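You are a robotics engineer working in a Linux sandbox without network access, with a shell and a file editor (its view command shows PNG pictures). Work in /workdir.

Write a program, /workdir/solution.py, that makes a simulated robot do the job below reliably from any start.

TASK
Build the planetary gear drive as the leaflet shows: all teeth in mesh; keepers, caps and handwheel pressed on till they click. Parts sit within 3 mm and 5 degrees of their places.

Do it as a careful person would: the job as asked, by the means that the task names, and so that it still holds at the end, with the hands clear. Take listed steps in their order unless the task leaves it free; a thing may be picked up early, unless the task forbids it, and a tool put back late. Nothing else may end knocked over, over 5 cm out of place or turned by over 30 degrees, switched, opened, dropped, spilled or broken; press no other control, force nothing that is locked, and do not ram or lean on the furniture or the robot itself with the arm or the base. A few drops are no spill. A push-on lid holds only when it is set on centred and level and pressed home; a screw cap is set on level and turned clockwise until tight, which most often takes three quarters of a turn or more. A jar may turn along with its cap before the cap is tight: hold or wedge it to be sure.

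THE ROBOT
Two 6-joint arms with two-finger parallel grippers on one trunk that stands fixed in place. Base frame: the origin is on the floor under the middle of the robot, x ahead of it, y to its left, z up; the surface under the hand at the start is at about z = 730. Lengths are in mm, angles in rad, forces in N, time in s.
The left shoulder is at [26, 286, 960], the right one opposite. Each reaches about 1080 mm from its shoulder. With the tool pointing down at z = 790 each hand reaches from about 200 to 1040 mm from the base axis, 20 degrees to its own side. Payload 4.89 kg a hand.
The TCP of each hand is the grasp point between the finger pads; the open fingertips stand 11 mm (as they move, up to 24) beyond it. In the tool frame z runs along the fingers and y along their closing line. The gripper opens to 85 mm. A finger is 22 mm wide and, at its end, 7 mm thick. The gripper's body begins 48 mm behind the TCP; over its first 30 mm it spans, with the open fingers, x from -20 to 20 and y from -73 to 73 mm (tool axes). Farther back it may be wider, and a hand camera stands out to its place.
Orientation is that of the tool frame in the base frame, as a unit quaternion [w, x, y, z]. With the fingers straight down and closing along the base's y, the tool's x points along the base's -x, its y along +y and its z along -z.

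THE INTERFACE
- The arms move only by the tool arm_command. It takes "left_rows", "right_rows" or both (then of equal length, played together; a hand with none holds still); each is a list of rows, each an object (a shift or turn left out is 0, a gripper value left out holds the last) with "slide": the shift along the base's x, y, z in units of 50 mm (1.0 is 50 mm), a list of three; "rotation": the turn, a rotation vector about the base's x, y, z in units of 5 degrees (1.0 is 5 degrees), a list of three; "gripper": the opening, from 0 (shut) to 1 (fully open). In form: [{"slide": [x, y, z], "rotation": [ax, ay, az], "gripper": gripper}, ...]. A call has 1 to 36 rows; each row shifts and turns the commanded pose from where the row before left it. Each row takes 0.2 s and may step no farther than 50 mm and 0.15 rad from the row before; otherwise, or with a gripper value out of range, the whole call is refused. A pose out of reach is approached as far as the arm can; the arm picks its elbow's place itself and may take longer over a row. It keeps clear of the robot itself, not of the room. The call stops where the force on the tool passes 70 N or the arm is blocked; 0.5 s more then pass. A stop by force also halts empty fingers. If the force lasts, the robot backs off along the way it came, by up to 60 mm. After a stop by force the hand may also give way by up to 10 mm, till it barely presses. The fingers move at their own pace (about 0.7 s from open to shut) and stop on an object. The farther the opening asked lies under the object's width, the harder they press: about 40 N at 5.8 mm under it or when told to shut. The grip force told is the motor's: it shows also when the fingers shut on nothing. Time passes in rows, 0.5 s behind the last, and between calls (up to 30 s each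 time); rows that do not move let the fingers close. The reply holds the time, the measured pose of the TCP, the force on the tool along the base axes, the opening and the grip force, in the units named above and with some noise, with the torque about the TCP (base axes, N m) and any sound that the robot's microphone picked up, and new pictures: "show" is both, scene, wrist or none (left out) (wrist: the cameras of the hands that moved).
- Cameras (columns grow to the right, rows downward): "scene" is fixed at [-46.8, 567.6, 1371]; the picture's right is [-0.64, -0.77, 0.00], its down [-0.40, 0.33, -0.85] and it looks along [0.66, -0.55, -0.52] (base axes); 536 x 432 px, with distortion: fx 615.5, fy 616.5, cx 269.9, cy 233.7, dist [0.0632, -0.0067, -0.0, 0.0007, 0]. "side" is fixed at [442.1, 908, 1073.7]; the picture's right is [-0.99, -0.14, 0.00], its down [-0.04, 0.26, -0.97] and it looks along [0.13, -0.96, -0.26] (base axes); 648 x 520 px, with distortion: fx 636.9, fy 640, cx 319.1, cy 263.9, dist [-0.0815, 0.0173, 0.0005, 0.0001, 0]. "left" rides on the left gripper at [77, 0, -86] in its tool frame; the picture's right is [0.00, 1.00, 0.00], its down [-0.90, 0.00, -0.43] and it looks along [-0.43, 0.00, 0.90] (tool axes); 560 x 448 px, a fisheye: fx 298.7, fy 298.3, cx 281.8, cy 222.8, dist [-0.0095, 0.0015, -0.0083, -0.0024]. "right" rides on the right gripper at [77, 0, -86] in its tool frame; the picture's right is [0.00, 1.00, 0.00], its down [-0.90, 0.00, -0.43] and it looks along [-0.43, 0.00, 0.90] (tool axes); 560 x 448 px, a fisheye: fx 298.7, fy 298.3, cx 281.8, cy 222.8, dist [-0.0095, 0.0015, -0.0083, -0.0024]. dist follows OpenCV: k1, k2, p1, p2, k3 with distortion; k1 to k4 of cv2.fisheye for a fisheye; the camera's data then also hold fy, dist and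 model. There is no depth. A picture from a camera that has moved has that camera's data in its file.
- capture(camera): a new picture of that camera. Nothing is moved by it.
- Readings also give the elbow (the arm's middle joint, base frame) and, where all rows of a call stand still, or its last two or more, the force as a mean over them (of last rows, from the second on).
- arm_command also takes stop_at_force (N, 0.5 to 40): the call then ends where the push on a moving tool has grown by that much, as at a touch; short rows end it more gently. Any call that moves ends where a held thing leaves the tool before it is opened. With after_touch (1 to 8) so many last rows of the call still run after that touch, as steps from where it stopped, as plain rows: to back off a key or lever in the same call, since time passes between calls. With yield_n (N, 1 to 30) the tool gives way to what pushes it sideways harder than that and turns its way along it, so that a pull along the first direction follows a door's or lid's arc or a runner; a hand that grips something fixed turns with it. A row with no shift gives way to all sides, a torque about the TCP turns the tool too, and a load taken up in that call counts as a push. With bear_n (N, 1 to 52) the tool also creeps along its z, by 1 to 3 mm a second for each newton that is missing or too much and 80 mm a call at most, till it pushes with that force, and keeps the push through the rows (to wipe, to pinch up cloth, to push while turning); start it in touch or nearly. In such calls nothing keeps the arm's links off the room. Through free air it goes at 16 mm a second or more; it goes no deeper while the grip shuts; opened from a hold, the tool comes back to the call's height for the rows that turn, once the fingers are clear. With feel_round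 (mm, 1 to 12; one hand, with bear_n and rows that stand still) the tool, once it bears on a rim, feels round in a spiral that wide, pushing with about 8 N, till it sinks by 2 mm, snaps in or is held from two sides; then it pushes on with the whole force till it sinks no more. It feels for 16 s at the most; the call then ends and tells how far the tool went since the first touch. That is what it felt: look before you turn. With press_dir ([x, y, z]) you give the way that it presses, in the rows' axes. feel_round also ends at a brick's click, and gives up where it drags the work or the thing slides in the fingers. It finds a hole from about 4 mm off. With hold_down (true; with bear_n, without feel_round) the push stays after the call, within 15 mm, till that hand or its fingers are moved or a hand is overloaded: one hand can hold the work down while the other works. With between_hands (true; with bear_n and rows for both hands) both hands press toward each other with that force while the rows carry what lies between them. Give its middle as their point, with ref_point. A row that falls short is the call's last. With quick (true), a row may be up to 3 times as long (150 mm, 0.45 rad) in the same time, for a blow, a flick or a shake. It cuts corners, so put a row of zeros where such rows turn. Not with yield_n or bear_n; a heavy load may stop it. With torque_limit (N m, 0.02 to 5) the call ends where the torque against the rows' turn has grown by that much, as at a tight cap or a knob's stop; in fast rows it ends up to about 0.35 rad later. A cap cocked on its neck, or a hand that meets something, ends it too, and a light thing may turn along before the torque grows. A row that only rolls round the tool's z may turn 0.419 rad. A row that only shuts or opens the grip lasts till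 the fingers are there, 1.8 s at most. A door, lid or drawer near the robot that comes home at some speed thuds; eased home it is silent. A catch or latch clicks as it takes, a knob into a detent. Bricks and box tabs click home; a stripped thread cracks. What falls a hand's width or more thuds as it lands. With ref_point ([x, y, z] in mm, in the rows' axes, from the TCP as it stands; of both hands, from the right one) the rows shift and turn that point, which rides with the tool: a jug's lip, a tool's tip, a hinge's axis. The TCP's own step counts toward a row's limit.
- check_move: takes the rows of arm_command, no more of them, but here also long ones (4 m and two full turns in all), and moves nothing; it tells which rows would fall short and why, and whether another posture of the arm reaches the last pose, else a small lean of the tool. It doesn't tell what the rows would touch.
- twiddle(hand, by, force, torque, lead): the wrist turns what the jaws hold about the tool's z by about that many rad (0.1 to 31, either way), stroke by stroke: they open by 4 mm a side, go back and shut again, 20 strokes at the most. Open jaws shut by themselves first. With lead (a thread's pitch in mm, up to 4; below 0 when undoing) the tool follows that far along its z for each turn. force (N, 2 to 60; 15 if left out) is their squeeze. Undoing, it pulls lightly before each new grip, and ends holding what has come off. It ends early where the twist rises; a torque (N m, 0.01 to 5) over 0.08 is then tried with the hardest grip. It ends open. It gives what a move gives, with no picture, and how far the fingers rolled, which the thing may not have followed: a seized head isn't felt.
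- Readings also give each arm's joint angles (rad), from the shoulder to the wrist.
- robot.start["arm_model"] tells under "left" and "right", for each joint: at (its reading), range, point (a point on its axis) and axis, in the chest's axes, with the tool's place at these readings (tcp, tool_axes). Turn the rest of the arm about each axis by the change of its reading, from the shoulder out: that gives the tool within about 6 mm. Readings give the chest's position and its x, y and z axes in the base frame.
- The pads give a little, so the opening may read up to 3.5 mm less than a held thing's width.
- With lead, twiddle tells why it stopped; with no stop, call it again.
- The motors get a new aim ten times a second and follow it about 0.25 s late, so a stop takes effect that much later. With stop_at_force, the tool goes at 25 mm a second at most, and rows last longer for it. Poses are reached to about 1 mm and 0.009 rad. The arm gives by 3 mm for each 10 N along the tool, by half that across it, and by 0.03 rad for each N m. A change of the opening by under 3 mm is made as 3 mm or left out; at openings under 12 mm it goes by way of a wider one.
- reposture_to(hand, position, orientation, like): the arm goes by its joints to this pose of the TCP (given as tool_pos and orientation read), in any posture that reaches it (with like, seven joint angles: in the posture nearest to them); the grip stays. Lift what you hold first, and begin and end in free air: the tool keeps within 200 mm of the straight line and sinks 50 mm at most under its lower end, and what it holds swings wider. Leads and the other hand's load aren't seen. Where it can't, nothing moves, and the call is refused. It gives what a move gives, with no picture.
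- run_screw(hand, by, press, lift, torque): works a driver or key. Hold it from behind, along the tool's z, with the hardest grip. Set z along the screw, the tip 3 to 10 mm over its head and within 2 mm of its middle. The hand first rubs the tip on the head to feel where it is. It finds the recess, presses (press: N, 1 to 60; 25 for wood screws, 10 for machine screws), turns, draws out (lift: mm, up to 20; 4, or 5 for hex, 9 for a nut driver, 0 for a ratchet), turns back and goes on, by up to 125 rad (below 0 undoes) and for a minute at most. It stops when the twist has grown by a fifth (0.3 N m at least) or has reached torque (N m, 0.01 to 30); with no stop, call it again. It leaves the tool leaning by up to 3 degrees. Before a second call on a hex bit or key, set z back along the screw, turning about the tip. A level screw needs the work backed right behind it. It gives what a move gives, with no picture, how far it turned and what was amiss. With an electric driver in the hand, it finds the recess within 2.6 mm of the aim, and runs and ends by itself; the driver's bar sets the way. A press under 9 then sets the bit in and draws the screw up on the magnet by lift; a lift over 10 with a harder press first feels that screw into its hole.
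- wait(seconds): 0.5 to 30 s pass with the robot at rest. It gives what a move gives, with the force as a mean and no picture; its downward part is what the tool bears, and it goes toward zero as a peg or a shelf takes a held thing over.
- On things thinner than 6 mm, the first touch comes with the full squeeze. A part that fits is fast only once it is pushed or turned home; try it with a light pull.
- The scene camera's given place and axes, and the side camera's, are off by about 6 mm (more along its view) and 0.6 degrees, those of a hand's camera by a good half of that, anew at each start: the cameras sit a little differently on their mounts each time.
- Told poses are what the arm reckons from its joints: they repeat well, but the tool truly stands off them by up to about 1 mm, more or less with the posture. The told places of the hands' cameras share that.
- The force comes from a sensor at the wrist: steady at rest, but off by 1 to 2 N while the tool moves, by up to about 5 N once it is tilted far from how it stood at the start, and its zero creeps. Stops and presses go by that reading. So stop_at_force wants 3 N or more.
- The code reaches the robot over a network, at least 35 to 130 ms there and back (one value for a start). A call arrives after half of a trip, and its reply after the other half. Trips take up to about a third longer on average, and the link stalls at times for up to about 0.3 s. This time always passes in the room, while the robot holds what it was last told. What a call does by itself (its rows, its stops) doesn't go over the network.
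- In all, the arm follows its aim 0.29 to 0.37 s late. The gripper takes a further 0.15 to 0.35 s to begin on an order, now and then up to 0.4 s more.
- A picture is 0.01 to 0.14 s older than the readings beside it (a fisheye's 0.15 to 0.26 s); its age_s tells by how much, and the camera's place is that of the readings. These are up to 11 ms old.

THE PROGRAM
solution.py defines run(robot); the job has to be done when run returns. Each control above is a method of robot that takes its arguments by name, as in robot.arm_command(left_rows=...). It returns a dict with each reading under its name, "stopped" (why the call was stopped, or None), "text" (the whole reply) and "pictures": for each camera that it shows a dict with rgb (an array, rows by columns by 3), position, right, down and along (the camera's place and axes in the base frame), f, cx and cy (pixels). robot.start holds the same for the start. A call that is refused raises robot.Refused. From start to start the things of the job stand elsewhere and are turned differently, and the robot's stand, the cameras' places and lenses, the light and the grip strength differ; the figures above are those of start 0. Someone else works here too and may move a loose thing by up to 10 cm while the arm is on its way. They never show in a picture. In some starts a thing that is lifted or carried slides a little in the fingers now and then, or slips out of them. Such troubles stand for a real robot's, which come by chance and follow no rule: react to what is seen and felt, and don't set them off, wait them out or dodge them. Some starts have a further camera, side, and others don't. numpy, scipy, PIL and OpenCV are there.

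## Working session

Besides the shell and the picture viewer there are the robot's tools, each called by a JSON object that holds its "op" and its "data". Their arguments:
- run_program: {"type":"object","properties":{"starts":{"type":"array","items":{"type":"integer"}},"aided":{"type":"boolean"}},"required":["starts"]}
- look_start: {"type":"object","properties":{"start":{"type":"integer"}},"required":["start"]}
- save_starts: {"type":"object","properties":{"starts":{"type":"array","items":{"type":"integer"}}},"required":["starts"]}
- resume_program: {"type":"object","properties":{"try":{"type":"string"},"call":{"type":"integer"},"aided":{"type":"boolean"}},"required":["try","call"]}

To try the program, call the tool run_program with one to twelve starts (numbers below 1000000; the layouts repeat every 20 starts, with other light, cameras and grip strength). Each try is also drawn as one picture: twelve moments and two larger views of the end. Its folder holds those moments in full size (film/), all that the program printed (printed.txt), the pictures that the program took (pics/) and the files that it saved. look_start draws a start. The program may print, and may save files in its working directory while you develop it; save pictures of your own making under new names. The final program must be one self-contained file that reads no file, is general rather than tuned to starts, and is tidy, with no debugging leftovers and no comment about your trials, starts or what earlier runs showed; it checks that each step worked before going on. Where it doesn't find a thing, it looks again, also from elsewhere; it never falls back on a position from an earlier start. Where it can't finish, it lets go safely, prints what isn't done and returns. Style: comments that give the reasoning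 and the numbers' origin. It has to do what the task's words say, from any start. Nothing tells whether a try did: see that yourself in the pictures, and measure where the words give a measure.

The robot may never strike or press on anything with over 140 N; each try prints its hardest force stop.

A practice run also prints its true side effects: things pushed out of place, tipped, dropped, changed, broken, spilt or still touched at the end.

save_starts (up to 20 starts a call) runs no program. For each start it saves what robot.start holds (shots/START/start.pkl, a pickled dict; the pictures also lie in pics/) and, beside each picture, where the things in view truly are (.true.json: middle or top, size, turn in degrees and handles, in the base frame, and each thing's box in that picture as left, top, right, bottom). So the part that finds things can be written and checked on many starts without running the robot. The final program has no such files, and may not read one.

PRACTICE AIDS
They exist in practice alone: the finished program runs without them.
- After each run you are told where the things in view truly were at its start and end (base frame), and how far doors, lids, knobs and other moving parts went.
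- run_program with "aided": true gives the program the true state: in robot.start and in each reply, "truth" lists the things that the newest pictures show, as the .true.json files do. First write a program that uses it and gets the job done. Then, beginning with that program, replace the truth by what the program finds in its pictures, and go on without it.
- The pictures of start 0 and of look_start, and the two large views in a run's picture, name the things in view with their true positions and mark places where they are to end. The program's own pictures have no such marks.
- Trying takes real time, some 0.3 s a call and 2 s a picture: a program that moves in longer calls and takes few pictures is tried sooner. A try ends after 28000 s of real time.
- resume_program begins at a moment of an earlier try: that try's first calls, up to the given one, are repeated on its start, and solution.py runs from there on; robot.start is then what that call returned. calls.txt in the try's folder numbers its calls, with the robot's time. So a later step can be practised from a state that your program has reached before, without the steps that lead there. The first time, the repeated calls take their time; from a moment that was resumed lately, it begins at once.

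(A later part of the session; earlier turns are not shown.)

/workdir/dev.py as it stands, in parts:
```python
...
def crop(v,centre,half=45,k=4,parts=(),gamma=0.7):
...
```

View /workdir/v/a.png

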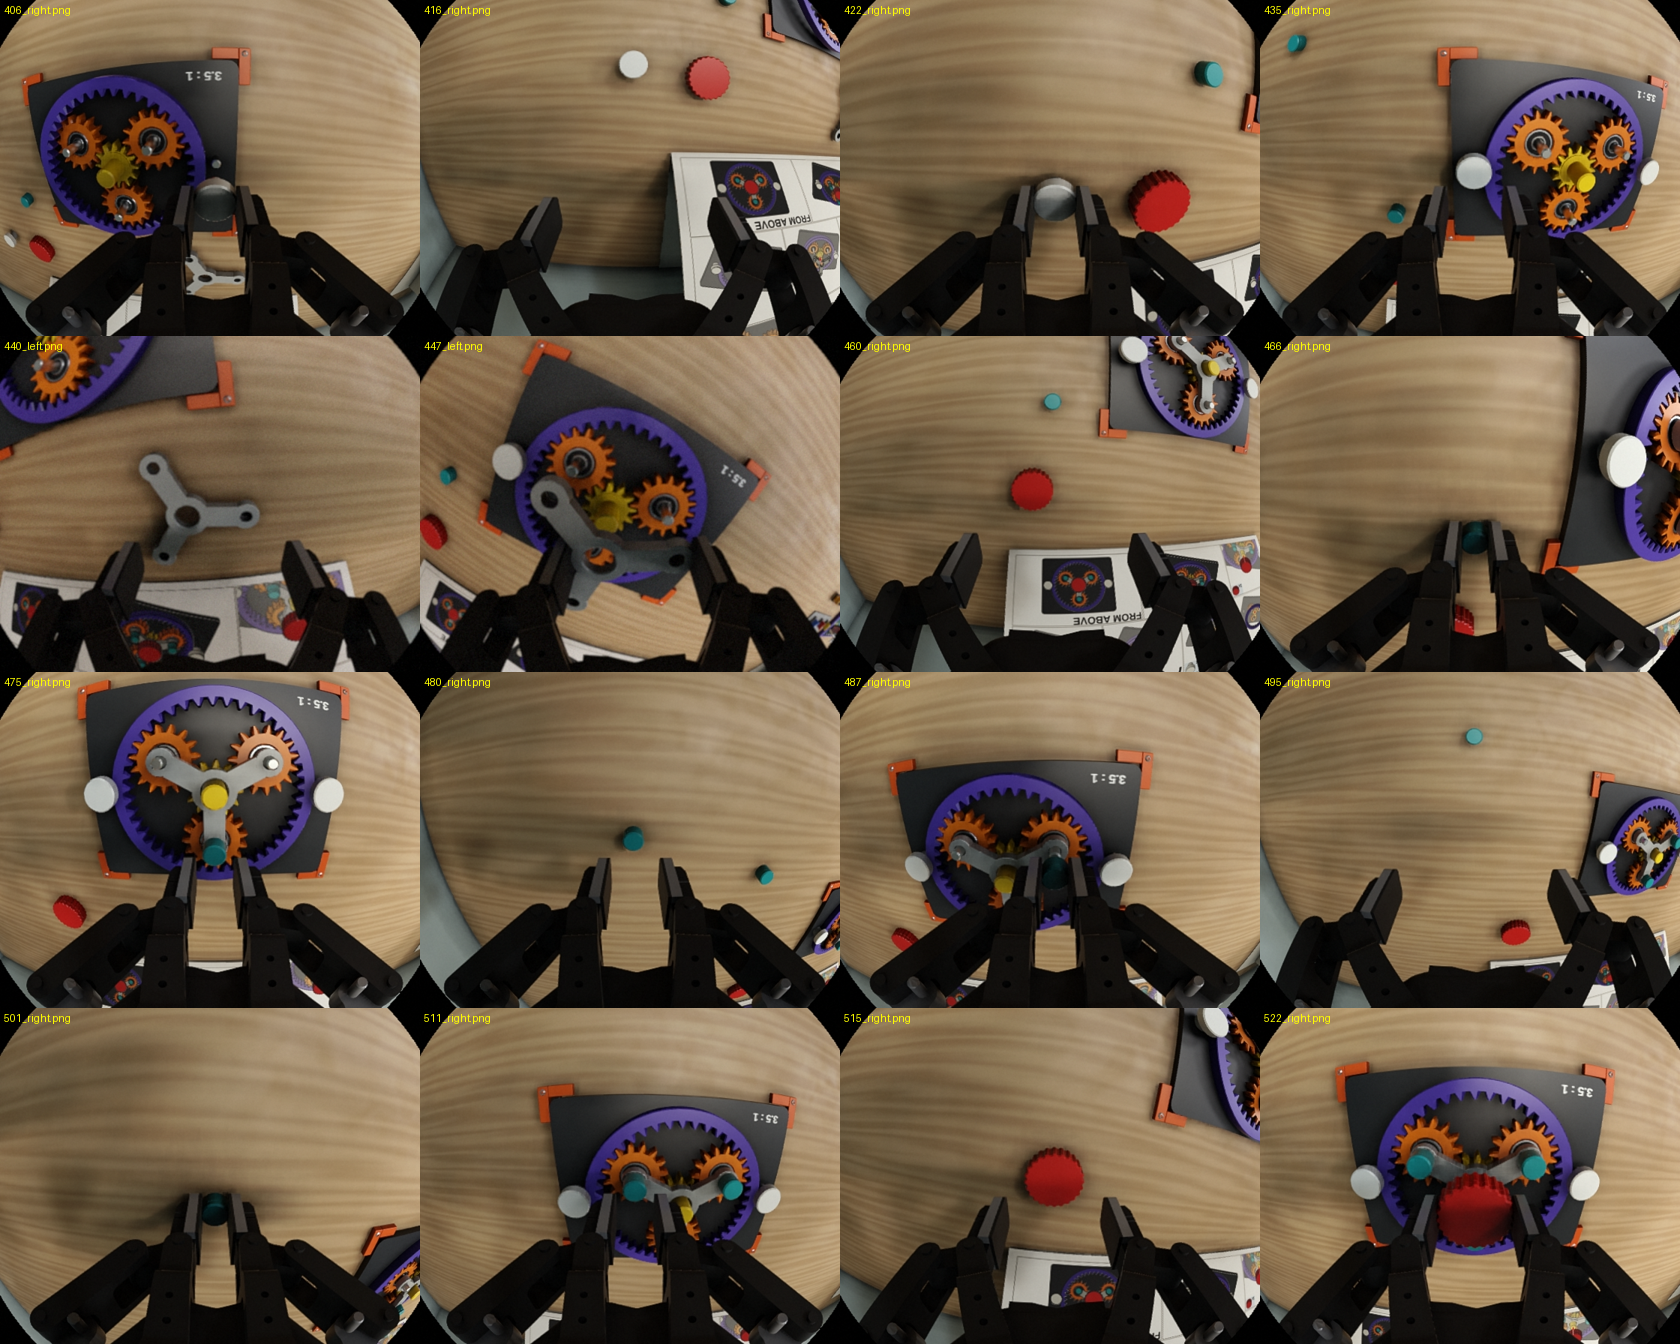

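```bash
cd /workdir && sed -n 975,1611p solution.py
```

```text
    def headroom(self, points):
        """How far the nearest of the points stays above the big things and inside the table's ends."""
        rise = self.rise[self.cells(points)]
        x, y, z = points.T
        inside = min(y.min() - self.ends[0], self.ends[1] - y.max(), self.ends[2] - x.max(), 100)
        return float(np.min(z - TABLE - rise, where=rise > 0, initial=inside))


# ---------------------------------------------------------------------------------------------
# The job
# ---------------------------------------------------------------------------------------------

# The leaflet's steps: kind and pose in the plate's frame. With 12, 15 and 42 teeth all are in mesh when
# the sun has a tooth, and the ring a gap, toward each planet, and each planet has a tooth pointing outward.
STEPS = ([Part('bearing', (*pin, 0, 0)) for pin in [(0, 0)] + PINS] + [Part('planet', (*pin, 0, 0)) for pin in PINS]
         + [Part('sun', (0, 0, 0, 0)), Part('ring', (0, 0, 0, PERIOD['ring'] / 2))]
         + [Part('keeper', (*pin, 0, 0)) for pin in KEEPER_PINS] + [Part('carrier', (0, 0, 11.5, 0))]
         + [Part('cap', (*pin, 22.5, 0)) for pin in PINS] + [Part('wheel', (0, 0, 24, 0))])
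SNAPS = ('keeper', 'cap', 'wheel')
SLIDES_ONTO = {'planet': 'bearing', 'sun': 'bearing', 'carrier': 'sun'}     # which nothing holds down yet
# Width between the pads, the fingertips' height over the part's underside, the TCP's distance from its middle.
# The sun is taken by its shaft, the ring by its wall, a keeper by its head (above the ring), and the
# carrier from the end of one arm to the notch between the other two, which centres it.
GRIP = {'bearing': (22, 2.5, 0), 'planet': (49.5, 2.5, 0.3), 'sun': (15.5, 18, 0), 'ring': (15.2, 2.5, 67.4),
        'keeper': (26, 14, 0), 'carrier': (64.7, 2.5, 17.3), 'cap': (16, 2.5, 0), 'wheel': (43, 3, 0)}
CLEAR = TABLE + 52              # above all loose parts (35) and the caps on the drive (44)
# Parts that reach far from the pads (142 and 44 mm) can tip in them. At 20 degrees they hang this much lower.
DROOP = {'ring': 50, 'carrier': 15}
# How high over its seat a part first meets a pin or another part.
MOUTH = {'bearing': 32, 'planet': 12, 'sun': 12, 'ring': 12, 'keeper': 12, 'carrier': 23, 'cap': 10, 'wheel': 11}
PLAY = 6.0                      # between each pad and the part as the open fingers come down


def grips(part, sides=(1, -1)):
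    """The ways to hold a part: which finger is the outer one, and the hand's pose."""
    width, tips, offset = GRIP[part.kind]
    for side in sides:
        for way in part.pose[3] + np.arange(0, 2 * PI - 0.01, PERIOD.get(part.kind, 10 * DEG)):
            yaw = wrap(way - side * PI / 2)
            if abs(yaw) < 92 * DEG:
                yield side, np.r_[part.pose[:3] + offset * heading(way) + [0, 0, tips + tip_reach(width)], yaw]


def finger_room(pos, axes, width, play, clutter):
    """The least distance from the opened fingers, which thicken toward the hand, to points above their tips."""
    x, y, z = ((clutter - pos) @ axes).T
    up = z + tip_reach(width)
    beyond = np.maximum(width / 2 - np.abs(y), np.abs(y) - (width / 2 + play + 7 + 0.4 * np.maximum(up, 0)))
    beside = np.abs(x) - FINGER_HALF
    distance = np.hypot(np.maximum(beyond, 0), np.maximum(beside, 0)) + np.minimum(np.maximum(beyond, beside), 0)
    return float(np.min(distance, where=up > -1, initial=50))


class StrayGrip:
    """A way to take a stray and to set it down nearer to upright.

    With the closing line level and across the part's axis, leaning the hand tips the part.
    """
    MOST_LEAN = 45 * DEG        # a little farther, and the camera meets the table

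    def __init__(self, stray, point, width, yaw, lean, shallow, aside, play):
        self.width, self.yaw, self.lean, self.play = width, yaw, lean, play
        self.axes = hand_axes(yaw, lean)
        # The fingertips reach 5 mm past the point. Where things are in the way, they stay higher or to one side.
        self.pos = point + self.axes @ [aside, 0, tip_reach(width) - 5] + [0, 0, shallow]
        self.lowest = self.pos[2] - tip_reach(width) * np.cos(lean) - FINGER_HALF * abs(np.sin(lean))
        ahead, across, up = stray.axes[:, 2] @ turn(yaw)
        upright = lean + (np.arctan2(ahead, up) + PI / 4) % (PI if stray.kind in TWO_SIDED else 2 * PI) - PI / 4
        # What tilt is left, the part loses by its weight, or else in a further turn.
        self.last_lean = float(np.clip(upright, -self.MOST_LEAN, self.MOST_LEAN))
        tilt_left = abs(upright - self.last_lean)
        if abs(across) > 0.9:       # held by its ends, it would only roll
            self.last_lean, tilt_left = lean, PI / 2
        self.cost = 4 * tilt_left + abs(lean) + 0.25 * (shallow + abs(aside)) + 3 / play

    def resembles(self, other):
        return apart(self.pos, other.pos) < 20 and abs(wrap(self.yaw - other.yaw, PI)) < 25 * DEG


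def stray_grips(stray, middle_yaw):
    """All grips worth weighing, and the points of the stray itself that the fingers must miss."""
    kind, up = stray.kind, stray.axes[2, 2]
    width, _, offset = GRIP[kind]
    level, own = HEIGHT[kind] / 2, np.zeros((0, 3))
    # A part of two drums is held by the thin one only while that is on top.
    if kind == 'keeper':
        width, level, own = (15, 6.5, arc(12, 13, 36)[:, :3]) if up < -0.8 else (26, 17, own)
    if kind == 'sun':
        width, level, own = (15.5, 24, arc(17, 12, 36)[:, :3]) if up > 0.8 else (40, 6, own)
    found = []
    # A drum on its side is squeezed away unless the fingertips pass its middle.
    heights = range(4 if abs(up) < 0.5 else 8)
    for way in np.arange(0, 2 * PI - 0.01, PERIOD['carrier'] if kind == 'carrier' else 6 * DEG):
        across = stray.axes @ heading(way)
        if abs(across[2]) > (0.5 if kind == 'carrier' else 0.3):
            continue
        # If the part is tilted along the closing line, the fingers have to reach down to its lower side.
        point = stray.put(offset * heading(way) + [0, 0, level]) - [0, 0, width / 2 * abs(across[2])]
        for side in (1, -1) if offset > 1 else (1,):
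            swing = wrap(np.arctan2(across[1], across[0]) - side * PI / 2 - middle_yaw)
            yaw = middle_yaw + np.clip(swing, -165 * DEG, 165 * DEG)
            leaning = itertools.product(np.array([-45, -30, -15]) * DEG, heights, [0], (PLAY, 3))
            straight = itertools.product([0.0], heights[::2], range(-8, 9, 2), (PLAY, 3, 1.5))
            for choice in itertools.chain(leaning, straight):
                grip = StrayGrip(stray, point, width, yaw, *choice)
                grip.cost += 6 * abs(across[2]) + 0.2 * abs(swing)
                if grip.lowest > TABLE + 1.5:
                    found.append(grip)
    if kind in ('cap', 'bearing') and abs(up) < 0.3:
        # Between the gears its flat ends need less room. That grip doesn't turn it up, but gets it out.
        yaw = middle_yaw + wrap(np.arctan2(stray.axes[1, 2], stray.axes[0, 2]) + PI / 2 - middle_yaw, PI)
        found += [StrayGrip(stray, stray.middle, HEIGHT[kind], yaw, 0.0, *choice)
                  for choice in itertools.product((4, 7), range(-6, 7, 2), (3, 1.5))]
    return found, stray.put(own)


class Job:
    def __init__(self, robot):
        self.robot = robot
        self.hands = [Hand(robot, 'left'), Hand(robot, 'right')]
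        self.bench = Bench()
        self.plate = None
        self.built = []             # the parts on the plate, in its frame
        self.last_seen = None       # where the part of the present step was last known to be
        self.slides = 0             # how often it was seen to slide in the fingers
        self.failed = []            # the grips that didn't get it after a fall

    def to_do(self):
        return [place for place in STEPS if place not in self.built]

    def hand_out(self):
        return min(self.hands, key=lambda hand: hand.parked)

    # -- moving about

    def fits(self, hand, pos, yaw, opening, lean, margin):
        """Whether the arm reaches a pose and keeps a margin from the big things there."""
        return (hand.stretch(pos, hand_axes(yaw, lean)) < 0.99
                and self.bench.headroom(hand.hull(pos, yaw, opening, lean)) > margin)

    def take_turn(self, hand):
        """Only one hand is over the table at a time; the other waits high up before its shoulder."""
        for other in self.hands:
            if other is not hand and not other.parked:
                self.park(other)
        hand.parked = False

    def park(self, hand):
        self.travel(hand, np.array([400, 380 * hand.sign, 1000.0]), 0.0)
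        hand.parked = True

    def travel(self, hand, pos, yaw, opening=None, lean=0.0):
        """Goes to a pose above the parts. If leaflet, wall or reach forbid the straight way, the hand draws back."""
        def room(pose):
            hull = hand.hull(pose[:3], pose[3], max(hand.width(), opening or 0), pose[4])
            return min(self.bench.headroom(hull), (1.01 - hand.stretch(pose[:3], hand_axes(*pose[3:]))) * REACH)

        def least_room(way):
            return min(room(pose) for a, b in zip(way, way[1:]) for pose in np.linspace(a, b, 12))

        start, end = np.r_[hand.pos, hand.yaw, hand.lean], np.r_[pos, yaw, lean]
        needed = min(12, room(start) - 4, room(end) - 4)
        way = [start, end]
        if least_room(way) < needed:
            ahead, outward = np.eye(5)[0], hand.sign * np.eye(5)[1]
            detours = [[start, start - back * d, end - back * d, end]
                       for back in range(40, 240, 40) for d in (ahead, outward)]
            way = max(detours, key=lambda way: min(least_room(way), needed))
        for pose in way[1:]:
            hand.go(pose[:3], yaw=pose[3], lean=pose[4], opening=opening, rest=int(pose is end))

    def look_down(self, hand, place, height):
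        """A picture from above a place, or from as little aside as reach, leaflet and wall allow."""
        self.take_turn(hand)
        over = np.r_[place[:2], TABLE + height] - tool_axes(0) @ CAMERA_AT
        inward = np.array([250, hand.shoulder[1], over[2]]) - over
        ways = np.array([[-1, 0, 0], inward / np.linalg.norm(inward), [0, -hand.sign, 0]])
        for shift in np.arange(0, 400, 10):
            for pos in over + shift * ways:
                if self.fits(hand, pos, 0.0, 85, 0.0, 15):
                    self.travel(hand, pos, 0.0, 85)
                    return hand.look()
        raise Trouble('no place to look from')

    # -- getting ready

    def search_plate(self):
        """The plate's rough pose, from the first pictures or else from high above the table."""
        for hand in self.hands:
            plate = find_plate(hand.view_of(self.robot.start['pictures'][hand.side]))
            if plate is not None:
                return plate
        for hand in self.hands:
            for place in ((500, 0), (400, 150 * hand.sign), (600, 250 * hand.sign)):
                plate = find_plate(self.look_down(hand, place, 400))
                if plate is not None:
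                    return plate
        raise Trouble('the base plate was not found')

    def prepare(self, hand):
        """Touches the plate for the hand's true height, then calibrates its camera on the plate's edges."""
        self.take_turn(hand)
        # No pin or bracket stands here, whichever end of the plate this is.
        bare = put([-55, -55, tip_reach(30)], np.r_[self.plate[:3], wrap(self.plate[3], PI)])
        hand.go(bare + [0, 0, 120], yaw=0.0, opening=30, rest=0)
        hand.go(bare + [0, 0, 12])
        if not hand.sink(bare[2] - 10, 4, step=2):
            raise Trouble('the plate was not felt')
        change = hand.reading()[0][2] - tip_reach(hand.width()) - self.plate[2]
        hand.lift += change
        hand.pos[2] -= change
        hand.go(hand.pos + [0, 0, 70], rest=0)
        views = []
        # Several turns and heights tell the camera's shift from its tilt.
        for x, y, z, yaw in ((-60, 0, 160, 0), (-60, -70, 180, 0), (0, -65, 180, 90), (-60, 70, 180, 0),
                             (0, 65, 180, -90), (-60, 0, 250, 0), (40, 0, 250, 0)):
            pos = self.plate[:3] + [x, y, z] - tool_axes(yaw * DEG) @ CAMERA_AT
            while hand.stretch(pos) > 0.99:
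                pos += [-5, 5 * hand.sign, 0]
            hand.go(pos, yaw=yaw * DEG, opening=85)
            views.append(hand.look())
        hand.calibrate(views, self.plate)
        self.plate = hand.plate

    def scan(self, hand, place, height):
        """Looks down on a place and notes the loose parts. Returns the picture's map and those parts."""
        ground = Ground(self.look_down(hand, place, height), hand.plate)
        return ground, self.bench.add(ground.parts())

    def lookouts(self, sign):
        """Six pictures from 300 mm over these places cover one half of the table."""
        shifts = (60, 110), (-110, 110), (-270, 110), (-270, 330), (-110, 330), (60, 330)
        return [self.plate[:2] + [x, y * sign] for x, y in shifts]

    def survey(self, hand):
        for place in self.lookouts(hand.sign):
            self.bench.take_in(self.scan(hand, place, 300)[0])

    # -- strays

    def nearer_hand(self, place):
        """The hand that reaches a place better; the one that is out already has a small lead."""
        return min(self.hands, key=lambda hand: hand.stretch(np.r_[place[:2], TABLE]) + 0.08 * hand.parked)

    def known(self, hand, loose):
        return [Part(part.kind, compose(hand.plate, part.pose)) for part in self.built] + loose

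    def examine(self, hand, kind, place, loose):
        """Four pictures from all round a place. Returns the stray there, or None."""
        height = 165 + RADIUS[kind]
        grounds = [Ground(self.look_down(hand, place[:2] + height * np.array(shift), height), hand.plate, 1.3)
                   for shift in ((-0.15, 0), (-0.15, 0.65), (-0.75, 0), (-0.15, -0.65))]
        known = self.known(hand, loose)
        stray, score = fit_stray(kind, [Witness(ground, kind, place, known) for ground in grounds], place, known)
        return stray if score > 0.5 and not self.bench.foreign[self.bench.cells(stray.middle)] else None

    def search(self, kind, loose):
        """Looks for a part that is none of the known ones: where it was last, on the plate, then everywhere."""
        lookouts = sorted(self.lookouts(1) + self.lookouts(-1), key=lambda place: apart(place, self.last_seen))
        between = [place + [60, 70 * np.sign(place[1] - self.plate[1])] for place in lookouts]
        examined = []
        for place in [self.last_seen[:2] - [40, 0], self.plate[:2] - [50, 0]] + lookouts + between:
            hand = self.nearer_hand(place + [60, 0])
            ground = self.scan(hand, place, 270)[0]
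            like = ground.unexplained(kind, self.known(hand, loose))
            like[self.bench.foreign[self.bench.cells(ground.points)]] = 0
            blobs = ground.blobs(kind, like, 0.25)
            for guess, _ in blobs[:3]:
< truncated lines 269-352 >
...p.vstack([self.drive(hand.plate), plate] + [part.outline() for part in self.bench.loose])
        clutter = clutter[np.linalg.norm(clutter - stray.middle, axis=1) < RADIUS[kind] + 50]
        grip, room = self.stray_grip(hand, stray, clutter)
        if kind == 'cap' and room < 1 and self.drag(hand, stray, clutter):
            return
        opening = grip.width + 2 * grip.play
        high = CLEAR + 25 + max(DROOP.get(kind, 0), 30)     # a part on edge hangs 30 mm below the fingertips
        self.travel(hand, np.r_[grip.pos[:2], high], grip.yaw, opening, grip.lean)
        hand.go(hand.at_height(grip.pos[2] + RADIUS[kind] / 2 + 25))
        self.failed.append(grip)    # until the part is set down
        if hand.sink(grip.pos[2], 6, step=3) and hand.pos[2] > grip.pos[2] + 2:
            raise Trouble('a finger met something beside the %s' % kind)
        got = hand.grip(grip.width - 9)
        if abs(got - grip.width) > 4:
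            hand.grip(opening)
            raise Trouble('the fingers closed to %.0f mm on the %s' % (got, kind))
        held = (stray.middle - grip.pos) @ grip.axes
        pose = self.free_spot(hand, kind, grip, held)
        hand.load = Part(kind, [*(held - [0, 0, HEIGHT[kind] / 2]), 0])
        hand.taken_from = np.r_[pose[:2], TABLE - hand.load.pose[2], pose[3]]
        hand.go(hand.at_height(high), step=15, rest=0)
        self.travel(hand, np.r_[pose[:2], high], pose[3], lean=grip.last_lean)
        hand.sink(pose[2] + HEIGHT[kind] / 2 + min(RADIUS[kind], 25) + 5, 6, step=4)
        hand.sink(pose[2], 4)
        self.last_seen = hand.pos + hand_axes(hand.yaw, hand.lean) @ held
        self.failed.pop()
        self.let_go(hand, 4)

    # -- taking a part

    def hand_for(self, part, place):
        return min(self.hands, key=lambda hand: hand.stretch(part.pose) + hand.stretch(compose(self.plate, place.pose)))

    def locate(self, place):
        """Finds a loose part for this place and measures it from above. Returns hand, part and map."""
        for _ in range(8):
            if not any(part.kind == place.kind for part in self.bench.loose):
                self.recover(place.kind)
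            choice = [part for part in self.bench.loose if part.kind == place.kind]
            if not choice:
                break
            guess = max(choice, key=lambda part: part.quality)
            self.last_seen = guess.pose
            hand = self.hand_for(guess, place)
            self.bench.forget(guess.pose, 15)
            ground, parts = self.scan(hand, guess.pose, 280 if place.kind == 'ring' else 225)
            # The lamp's glare can wash out a part's colour; where one is known to be, clear edges are enough.
            pose, edges = fit_part(ground.view, place.kind, guess.pose, 3)
            if edges > LEAST_EDGES[place.kind] + 0.15:
                parts.append(Part(place.kind, pose))
            for part in parts:
                if part.kind == place.kind and apart(part.pose, guess.pose) < 15:
                    self.bench.forget(part.pose, 10)
                    return hand, part, ground
        raise GiveUp('no %s was found' % place.kind)

    def drive(self, plate):
        """Points on all that stands on the plate."""
        pins = [arc(4, 32, 12, pin) for pin in PINS] + [arc(4, 10.5, 12, pin) for pin in [(0, 0)] + KEEPER_PINS]
        return put(np.vstack([np.vstack(pins)[:, :3]] + [part.outline() for part in self.built]), plate)

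    def best_grip(self, hand, part, clutter, play, sides=(1, -1)):
        """The grip with room for the fingers and the hand, and otherwise with the wrist turned least."""
        width = GRIP[part.kind][0]

        def merit(grip):
            pose = grip[1]
            headroom = self.bench.headroom(hand.hull(pose[:3], pose[3], width + 2 * play))
            return (min(finger_room(pose[:3], turn(pose[3]), width, play, clutter), 5) + min(headroom - 15, 0) / 2
                    - abs(pose[3]) - 500 * max(hand.stretch(pose[:3]) - 0.98, 0))

        grip = max(grips(part, sides), key=merit)
        return grip

    def pick(self, hand, part, ground, higher):
        """Takes a part off the table and notes how it sits in the fingers. Returns the grip's side."""
        width = GRIP[part.kind][0]
        points = ground.points[ground.shown & (ground.wood < 0.5)]
        clutter = np.vstack([points[(part.outside(points) > 6) & (off_plate(points, hand.plate) > -3)] + [0, 0, 6],
                             self.drive(hand.plate)])
        side, pose = self.best_grip(hand, part, clutter, PLAY)
        opening = width + 2 * PLAY
        if not self.fits(hand, pose[:3], pose[3], opening, 0.0, 4):
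            self.move_stray(hand, Stray(part.kind, part.pose[:3] + [0, 0, HEIGHT[part.kind] / 2], turn(part.pose[3])))
            raise Trouble('the %s first had to be fetched with the hand leaning' % part.kind)
        self.travel(hand, np.r_[pose[:2], CLEAR + tip_reach(opening)], pose[3], opening)
        near, score = fit_part(hand.look(), part.kind, part.pose, 4)
        if score < 0.8 * LEAST_EDGES[part.kind] or apart(near, part.pose) > 2.5:
            raise Trouble('the %s is no longer where it was seen' % part.kind)
        pose[:2] += (near - part.pose)[:2] / 2
        hand.go(np.r_[pose[:2], hand.pos[2]], rest=0)
        if hand.sink(pose[2] + higher, 6, step=4):
            raise Trouble('a finger met something beside the %s' % part.kind)
        got = hand.grip(width - 9)          # the full squeeze comes at 5.8 mm under the width
        view = hand.look()
        held, score = fit_part(view, part.kind, near, 4)
        if abs(got - width) > 2.5:
            hand.grip(opening)
            raise Trouble('the fingers closed to %.0f mm on the %s' % (got, part.kind))
        hand.load, hand.taken_from = Part(part.kind, relative(view.hand, held), score), np.r_[hand.pos, hand.yaw]
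        hand.go(hand.at_height(CLEAR + DROOP.get(part.kind, 0) - hand.load.pose[2]), step=25, rest=0)
        return side

    # -- setting it on

    def hand_pose(self, hand, goal, yaw):
        """The hand's pose, nearest to this yaw, that puts the held part at the goal."""
        held = hand.load
        if held.kind in PERIOD:
            yaw += wrap(goal[3] - held.pose[3] - yaw, PERIOD[held.kind])
        return np.r_[goal[:3] - turn(yaw) @ held.pose[:3], yaw]

    def check_hold(self, hand, view):
        """One picture can't tell a slide downward from one sideways, so a part that slid is taken anew."""
        kind = hand.load.kind
        expected = compose(view.hand, hand.load.pose)
        close_score = fit_part(view, kind, expected, 0)[1]
        wide, wide_score = fit_part(view, kind, expected, 6)
        shifted = apart(wide, expected) > 1.2 or abs(wrap(wide[3] - expected[3], PERIOD.get(kind, PI))) > 2 * DEG
        # In shade over the dark plate, a part's edges can be less than half as clear as on the table.
        slid = close_score < 0.3 * hand.load.quality or (shifted and wide_score > close_score + 0.04)
        # If it seems to slide time after time, the picture is at fault, and feel has to do.
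        self.slides += slid
        if abs(hand.width() - GRIP[kind][0]) > 2.5 or (slid and self.slides < 3):
            raise Trouble('the %s slid in the fingers' % kind)

    def lower(self, hand, seat):
        """Lowers the held part with a light push, and a firmer one after a catch on a chamfer. Returns the gap left."""
        gap = np.inf
        for force in (8, 14, 14, 14):
            hand.sink(seat - 10, force)
            before, gap = gap, hand.reading()[0][2] - seat
            if gap < 1.5 or before - gap < 0.7 or hand.clicked:
                break
        return gap

    def set_on(self, hand, place, side, higher):
        kind = place.kind
        goal = compose(hand.plate, place.pose)
        yaw = self.best_grip(hand, Part(kind, goal), self.drive(hand.plate), 3, (side,))[1][3]
        pose = self.hand_pose(hand, goal, yaw)
        self.travel(hand, np.r_[pose[:2], hand.pos[2]], pose[3])
        view = hand.look()
        self.check_hold(hand, view)
        pose = self.hand_pose(hand, compose(hand.plate_in(view), place.pose), yaw)
        hand.go(pose[:3] + [0, 0, MOUTH[kind] + 3], yaw=pose[3], step=10)
        slack = 3.5 if kind in SNAPS else 2.5 + higher      # a snap fit stands up to 2.5 mm high before the press
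        gap = self.lower(hand, pose[2])
        if gap > slack and not hand.clicked:
            hand.bear([{'slide': [0, 0, 0]}] * 5, 12, feel_round=2.5)
            gap = self.lower(hand, pose[2])
        if gap > slack and not hand.clicked:
            raise Trouble('the %s stuck %.0f mm above its seat' % (kind, gap))
        hand.taken_from, self.last_seen = None, goal        # from here on it stays, whatever happens
        if kind in SNAPS and not hand.clicked:
            hand.sink(pose[2] - 20, 20)             # a weak grip holds about this much
        self.let_go(hand, 3)

    def let_go(self, hand, play):
        hand.grip(min(hand.width() + 2 * play, 85))
        hand.load = None
        hand.go(hand.at_height(CLEAR + 8 + tip_reach(hand.width())), step=25)

    def press(self, hand, place):
        """Presses a snap fit home with the shut fingertips."""
        top = put(place.pose[:3] + [0, 0, HEIGHT[place.kind] + tip_reach(0)], hand.plate)
        above = np.r_[top[:2], CLEAR + 8 + tip_reach(0)]
        self.travel(hand, above, hand.yaw, 0)
        hand.sink(top[2] - 20, 38)                  # push fits take up to 30 N
        hand.go(above, step=25)
        if not hand.clicked:
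            raise Trouble('the %s did not click' % place.kind)

    def sits(self, hand, place):
        """Whether a slanted picture shows the part at its place. One that stands high would seem shifted in it."""
        view = hand.look()
        goal = compose(hand.plate_in(view), place.pose)
        seen, edges = fit_part(view, place.kind, goal, 4)
        colour = Ground(view, hand.plate).colour_at(Part(place.kind, seen))
        # The planets' teeth have to stand right for the sun and the ring; those show their mesh by going down.
        askew = place.kind == 'planet' and abs(wrap(seen[3] - goal[3], PERIOD['planet'])) > 4 * DEG
        return (apart(seen, goal) < 2.5 and not askew and edges > 0.7 * LEAST_EDGES[place.kind]
                and (colour > 0.3 or place.kind in GREY))

    def sits_after_all(self, hand, place):
        """A second look, with open fingers: a part that slipped just over its pin may have dropped home."""
        self.take_turn(hand)
        self.travel(hand, put(place.pose[:3] * [1, 1, 0] + [0, 0, 90], hand.plate), 0.0, 85)
        return self.sits(hand, place)

    # -- the steps

    def make_free(self, hand):
        """After a trouble the hand rises, and what it still holds goes back to the table."""
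        if hand.load and hand.width() < hand.asked + 3:
            # The loss is felt half a second late, so the part lies up to 100 mm back along the way.
            here = np.r_[hand.pos, hand.yaw]
            way = 0 * here if hand.taken_from is None else hand.taken_from - here
            self.last_seen = compose(here + way * 100 / max(np.linalg.norm(way[:2]), 100), hand.load.pose)
            hand.load = None
        if hand.load and (hand.clicked or hand.taken_from is None):     # a pull on it would lift the whole plate
            self.let_go(hand, 3)
        lowest = hand.load.pose[2] - DROOP.get(hand.load.kind, 5) if hand.load else -tip_reach(hand.width())
        if hand.pos[2] + lowest < CLEAR:
            hand.go(hand.at_height(CLEAR - lowest), step=15)
        if hand.load:
            back = hand.taken_from
            self.travel(hand, np.r_[back[:2], hand.pos[2]], back[3])
            if not hand.sink(back[2] + 12, 6, step=4):
                hand.sink(back[2] - 6, 4)
            self.last_seen = compose(back, hand.load.pose)
            self.let_go(hand, PLAY)

    def see_to_base(self, place):
        """A part that was lifted off askew may have taken along the one under it. That one is then fitted again."""
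        for base in self.built:
            if base.kind == SLIDES_ONTO.get(place.kind) and apart(base.pose, place.pose) < 1:
                if not self.sits_after_all(self.hand_out(), base):
                    print('Step %d: the %s under the %s is gone.' % (STEPS.index(place) + 1, base.kind, place.kind))
                    self.built.remove(base)
                    self.fit(base, again=True)
                return

    def attempt(self, place, again):
        """One step of the leaflet. After a trouble it first finds out what became of the part."""
        hand = self.hand_out()
        if again:
            self.make_free(hand)
        if not (again and self.sits_after_all(hand, place)):
            if again:
                self.recover(place.kind)
                self.see_to_base(place)
            hand, part, ground = self.locate(place)
            # Between the planets the fingers have no room. A bearing held by its top drops the last 5 mm of the pin.
            higher = 4.5 if place is STEPS[0] and self.built else 0.0
            self.set_on(hand, place, self.pick(hand, part, ground, higher), higher)
            if not self.sits(hand, place) and not hand.clicked:
                raise Trouble('the %s is not seen at its place' % place.kind)
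        if place.kind in SNAPS and not hand.clicked:
            self.press(hand, place)

    def fit(self, place, again=False):
        self.last_seen, self.slides, self.failed = self.plate, 0, []
        for hand in self.hands:
            hand.clicked = False
        for count in range(10):
            try:
                self.attempt(place, again or count > 0)
                self.built.append(place)
                return
            except Trouble as trouble:
                print('Step %d: %s.' % (STEPS.index(place) + 1, str(trouble)[:150]))
        raise GiveUp('the %s could not be fitted' % place.kind)

    def build(self):
        self.plate = self.search_plate()
        for hand in self.hands:
            self.prepare(hand)
            self.survey(hand)
        self.bench.find_big_things()
        self.bench.find_foreign_things()
        self.assemble()

    def assemble(self):
        for place in self.to_do():
            self.fit(place)

    def leave(self):
        """Puts down what is still held and takes the hands back to where they began, the one that is out first."""
        try:
            for hand in sorted(self.hands, key=lambda hand: hand.parked):
                self.make_free(hand)
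                self.travel(hand, hand.home, 0.0)
        except (Trouble, GiveUp) as trouble:
            print('While leaving: %s.' % trouble)


def run(robot):
    job = Job(robot)
    try:
        job.build()
    except (Trouble, GiveUp) as reason:
        print('Stopped: %s. Not fitted: %s.' % (reason, ', '.join(place.kind for place in job.to_do())))
    else:
        print('The drive is built.')
    job.leave()
```

```bash
cd /workdir && python3 - <<'E'
from PIL import Image
a=Image.open('/workdir/runs/046_start142/pics/435_right.png').crop((250,80,540,340)).resize((870,780),Image.LANCZOS)
b=Image.open('/workdir/runs/046_start142/pics/475_right.png').crop((135,10,425,270)).resize((870,780),Image.LANCZOS)
im=Image.new('RGB',(1740,780)); im.paste(a,(0,0)); im.paste(b,(870,0)); im.save('/workdir/v/b.png')
E
```

```text
(no output)
```

View /workdir/v/b.png

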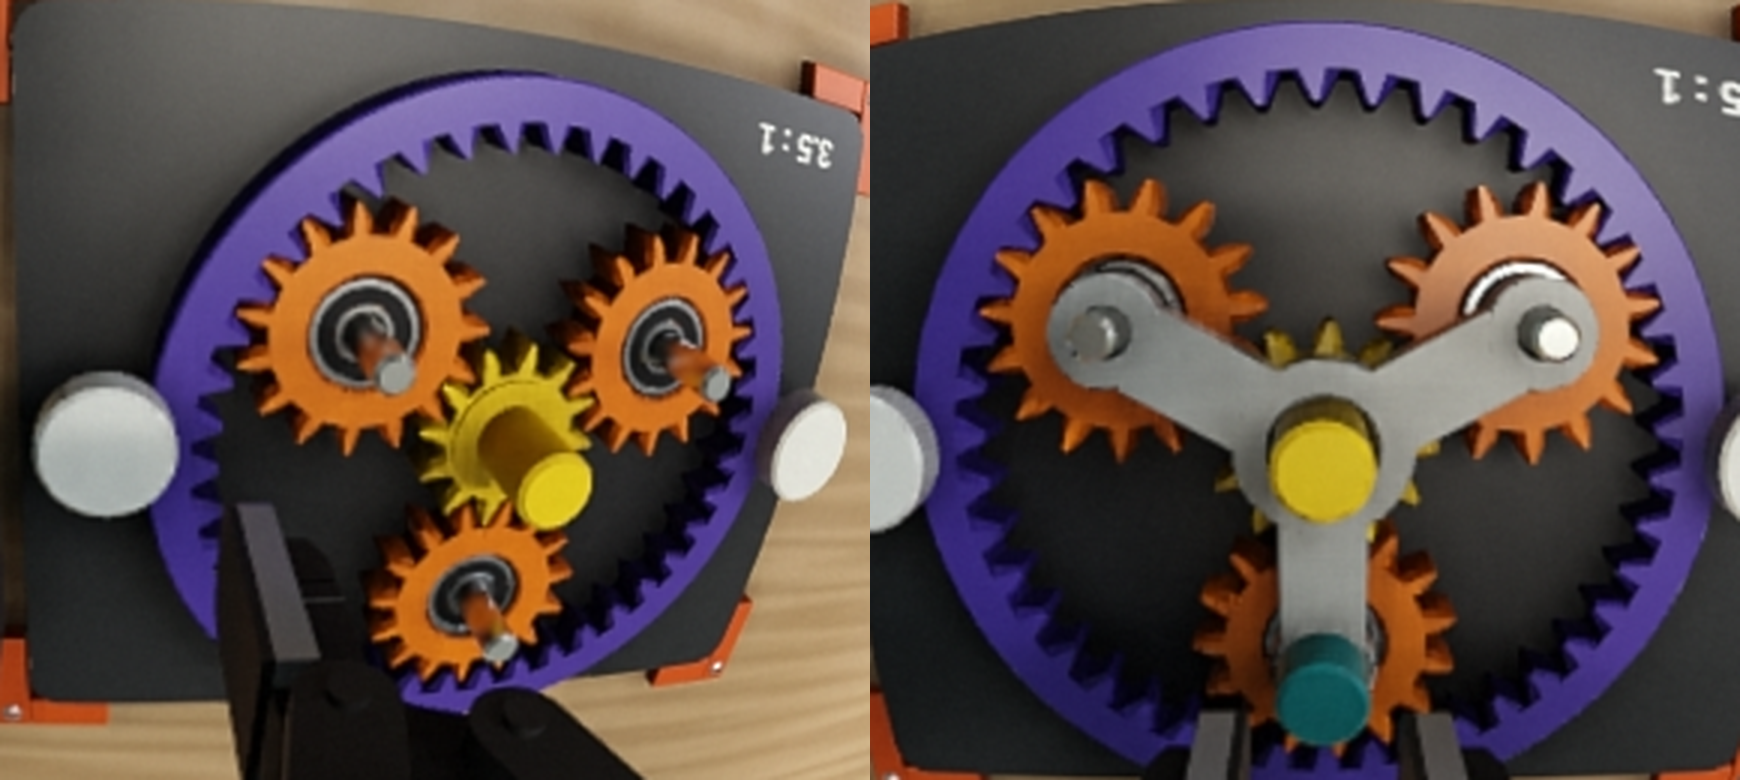

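```bash
cd /workdir && ls; ls runs | wc -l; grep -n "class View" -A62 solution.py; grep -n "def fit_part" -A45 solution.py
```

```text
build.py
cal0.pkl
cal0.py
cam.py
dev.py
devhooks.py
ed.py
fit0.py
kb.pkl
keep
ld6.py
maps.py
mont.py
p1.py
pics
plates.pkl
runs
sheet.py
shots
solution.py
src
st.sh
start0
t_cap.py
t_cap2.py
t_cases.py
t_cfg.py
t_det.py
t_det2.py
t_dr.py
t_drop.py
t_fake.py
t_fit.py
t_held.py
t_hole.py
t_kb.py
t_mos.py
t_pl.py
t_pl2.py
t_pl3.py
t_pocket.py
t_q.py
t_reach.py
t_res.py
t_res2.py
t_res3.py
t_res_at.py
t_room.py
t_rz.py
t_sits.py
t_sl.py
t_slip.py
t_survey.py
t_under.py
t_virt.py
t_w.py
t_w2.py
t_walls.py
tr.sh
v
137
141:class View:
142-    """A hand camera's picture. `mount` corrects the camera's told place: a shift and a turn."""
143-
144-    def __init__(self, picture, opening, mount=np.zeros(6)):
145-        self.rgb = np.ascontiguousarray(picture['rgb'])
146-        self.opening = opening
147-        self.focal = np.array([picture['f'], picture['fy']])
148-        self.centre = np.array([picture['cx'], picture['cy']])
149-        self.lens = np.r_[np.array(picture['dist'], float)[::-1], 1.0]
150-        u, _, vt = np.linalg.svd(np.array([picture[k] for k in ('right', 'down', 'along')], float))
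151-        self.told_axes = u @ vt
152-        self.told_at = np.array(picture['position'], float)
153-        # The camera's place is read more finely than the tool's, so the hand's pose comes from it.
154-        self.tool_axes = self.told_axes.T @ CAMERA_AXES
155-        self.tcp = self.told_at - self.tool_axes @ CAMERA_AT
156-        self.hand = np.r_[self.tcp, np.arctan2(-self.tool_axes[0, 1], self.tool_axes[1, 1])]
157-        self.set_mount(mount)
158-        self.tensors = {}
159-
160-    def set_mount(self, mount):
161-        self.at = self.told_at + self.told_axes.T @ mount[:3]
162-        self.axes = Rotation.from_rotvec(mount[3:]).as_matrix() @ self.told_axes
163-
164-    def project(self, points):
165-        c = (points - self.at) @ self.axes.T
166-        r = np.hypot(c[..., 0], c[..., 1]) + 1e-9
167-        angle = np.minimum(np.arctan2(r, c[..., 2]), 1.3)
168-        bent = angle * np.polyval(self.lens, angle * angle)
169-        return self.centre + self.focal * c[..., :2] * (bent / r)[..., None]
170-
171-    def shows(self, points):
172-        """Which points lie in the picture and not behind the gripper."""
173-        uv = self.project(points)
174-        height, width = self.rgb.shape[:2]
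175-        inside = ((uv > 3) & (uv < [width - 4, height - 4])).all(-1)
176-        inside &= np.linalg.norm((uv - self.centre) / self.focal, axis=-1) < FIELD
177-        # A line of sight is lost if it crosses the fingers' slab above their tips and outside the gap.
178-        ray = (points - self.told_at) @ self.tool_axes
179-        across = np.maximum(-ray[..., 0], 1e-6)
180-        slab = FINGER_HALF + 2.5
181-        to_tips = (tip_reach(self.opening) + 2.5 - CAMERA_AT[2]) / np.maximum(ray[..., 2], 1e-6)
182-        enters = (CAMERA_AT[0] - slab) / across
183-        leaves = np.minimum(np.minimum((CAMERA_AT[0] + slab) / across, to_tips), 1)
184-        finger = (enters < leaves) & (np.abs(ray[..., 1]) * leaves > self.opening / 2 - 2)
185-        body = (enters < 1) & (CAMERA_AT[2] + enters * ray[..., 2] < -35)
186-        return inside & ~finger & ~body
187-
188-    def colours(self, points):
189-        uv = self.project(points).astype(np.float32)
190-        flat = uv.reshape(-1, uv.shape[-2], 2)
191-        return cv2.remap(self.rgb, flat, None, cv2.INTER_LINEAR).reshape(points.shape).astype(np.float32)
192-
193-    def from_above(self, middle, half, z, step):
194-        """The level plane at height z as a map: its points, their colours and which of them show."""
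195-        g = np.arange(-half, half + step / 2, step)
196-        points = np.stack(np.broadcast_arrays(middle[0] + g[:, None], middle[1] + g[None, :], z), -1)
197-        return points, self.colours(points), self.shows(points)
198-
199-    def tensor(self, blur):
200-        """Structure tensor of the colours at twice the resolution: edges of any colour count."""
201-        if blur not in self.tensors:
202-            big = cv2.resize(self.rgb.astype(np.float32), None, fx=2, fy=2, interpolation=cv2.INTER_CUBIC)
203-            big = cv2.GaussianBlur(big, (0, 0), 2 * blur)
254:def fit_part(view, kind, guess, reach):
255-    """The pose within `reach` (and half a tooth of yaw) whose outline best lies on edges, and its score."""
256-    pose = np.array(guess, float)
257-    outline = visible_edges(view, kind, pose)
258-    if len(outline) < 0.25 * len(OUTLINE[kind]):
259-        return pose, 0.0
260-    radius = np.hypot(outline[:, 0], outline[:, 1]).max()
261-    swing = min(PERIOD.get(kind, 0) / 2, 15 * DEG) if reach else 0
262-    pixel = np.linalg.norm(pose[:3] - view.at) / view.focal[0]
263-
264-    def best(points, step, shifts, turns, blur, soft):
265-        g = np.arange(-shifts, shifts + 1) * step
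266-        grid = np.array([(a, b, 0, 0) for a in g for b in g])
267-        batches = [pose + grid + [0, 0, 0, k * step / radius] for k in range(-turns, turns + 1)]
268-        scores = [edge_support(view, points, batch, blur, soft).mean(1) for batch in batches]
269-        return np.vstack(batches)[np.argmax(np.concatenate(scores))]
270-
271-    step = max(1.5 * pixel, 0.7)
272-    sparse = outline[np.random.default_rng(0).permutation(len(outline))[:130]]
273-    pose = best(sparse, step, int(np.ceil(reach / step)), int(np.ceil(swing * radius / step)), 1.0, 8)
274-    for fine in (step / 2, step / 3, step / 4, 0.1, 0.05):
275-        pose = best(outline, fine, 1, int(swing > 0), 0.7, 20)
276-    return pose, float(edge_support(view, outline, pose[None], 0.7, 8).mean())
277-
278-
279-def tint(rgb):
280-    """Red and blue against green, in logarithms, so that shade drops out; and the brightness."""
281-    log = np.log(rgb + 8)
282-    return np.stack([log[..., 0] - log[..., 1], log[..., 2] - log[..., 1], log.mean(-1)], -1)
283-
284-
285-def ramp(value, zero, one):
286-    return np.clip((value - zero) / (one - zero), 0, 1).astype(np.float32)
287-
288-
289-def mean_under(values, stencil):
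290-    """The mean of a map's values under the stencil, wherever it is laid."""
291-    return cv2.filter2D(values, -1, (stencil / stencil.sum()).astype(np.float32))
292-
293-
294-def plate_edges(view, plate, reach):
295-    """The plate's outline in a picture: model points, where each is seen, and its normal there."""
296-    model = PLATE_EDGE[:, :3].copy()
297-    normals = np.c_[PLATE_EDGE[:, 3:], np.zeros(len(model))] @ turn(plate[3]).T
298-    # On a side that faces the camera, the outline is the plate's foot.
299-    model[((view.at - put(model, plate)) * normals).sum(1) > 0, 2] = -PLATE_THICK
```

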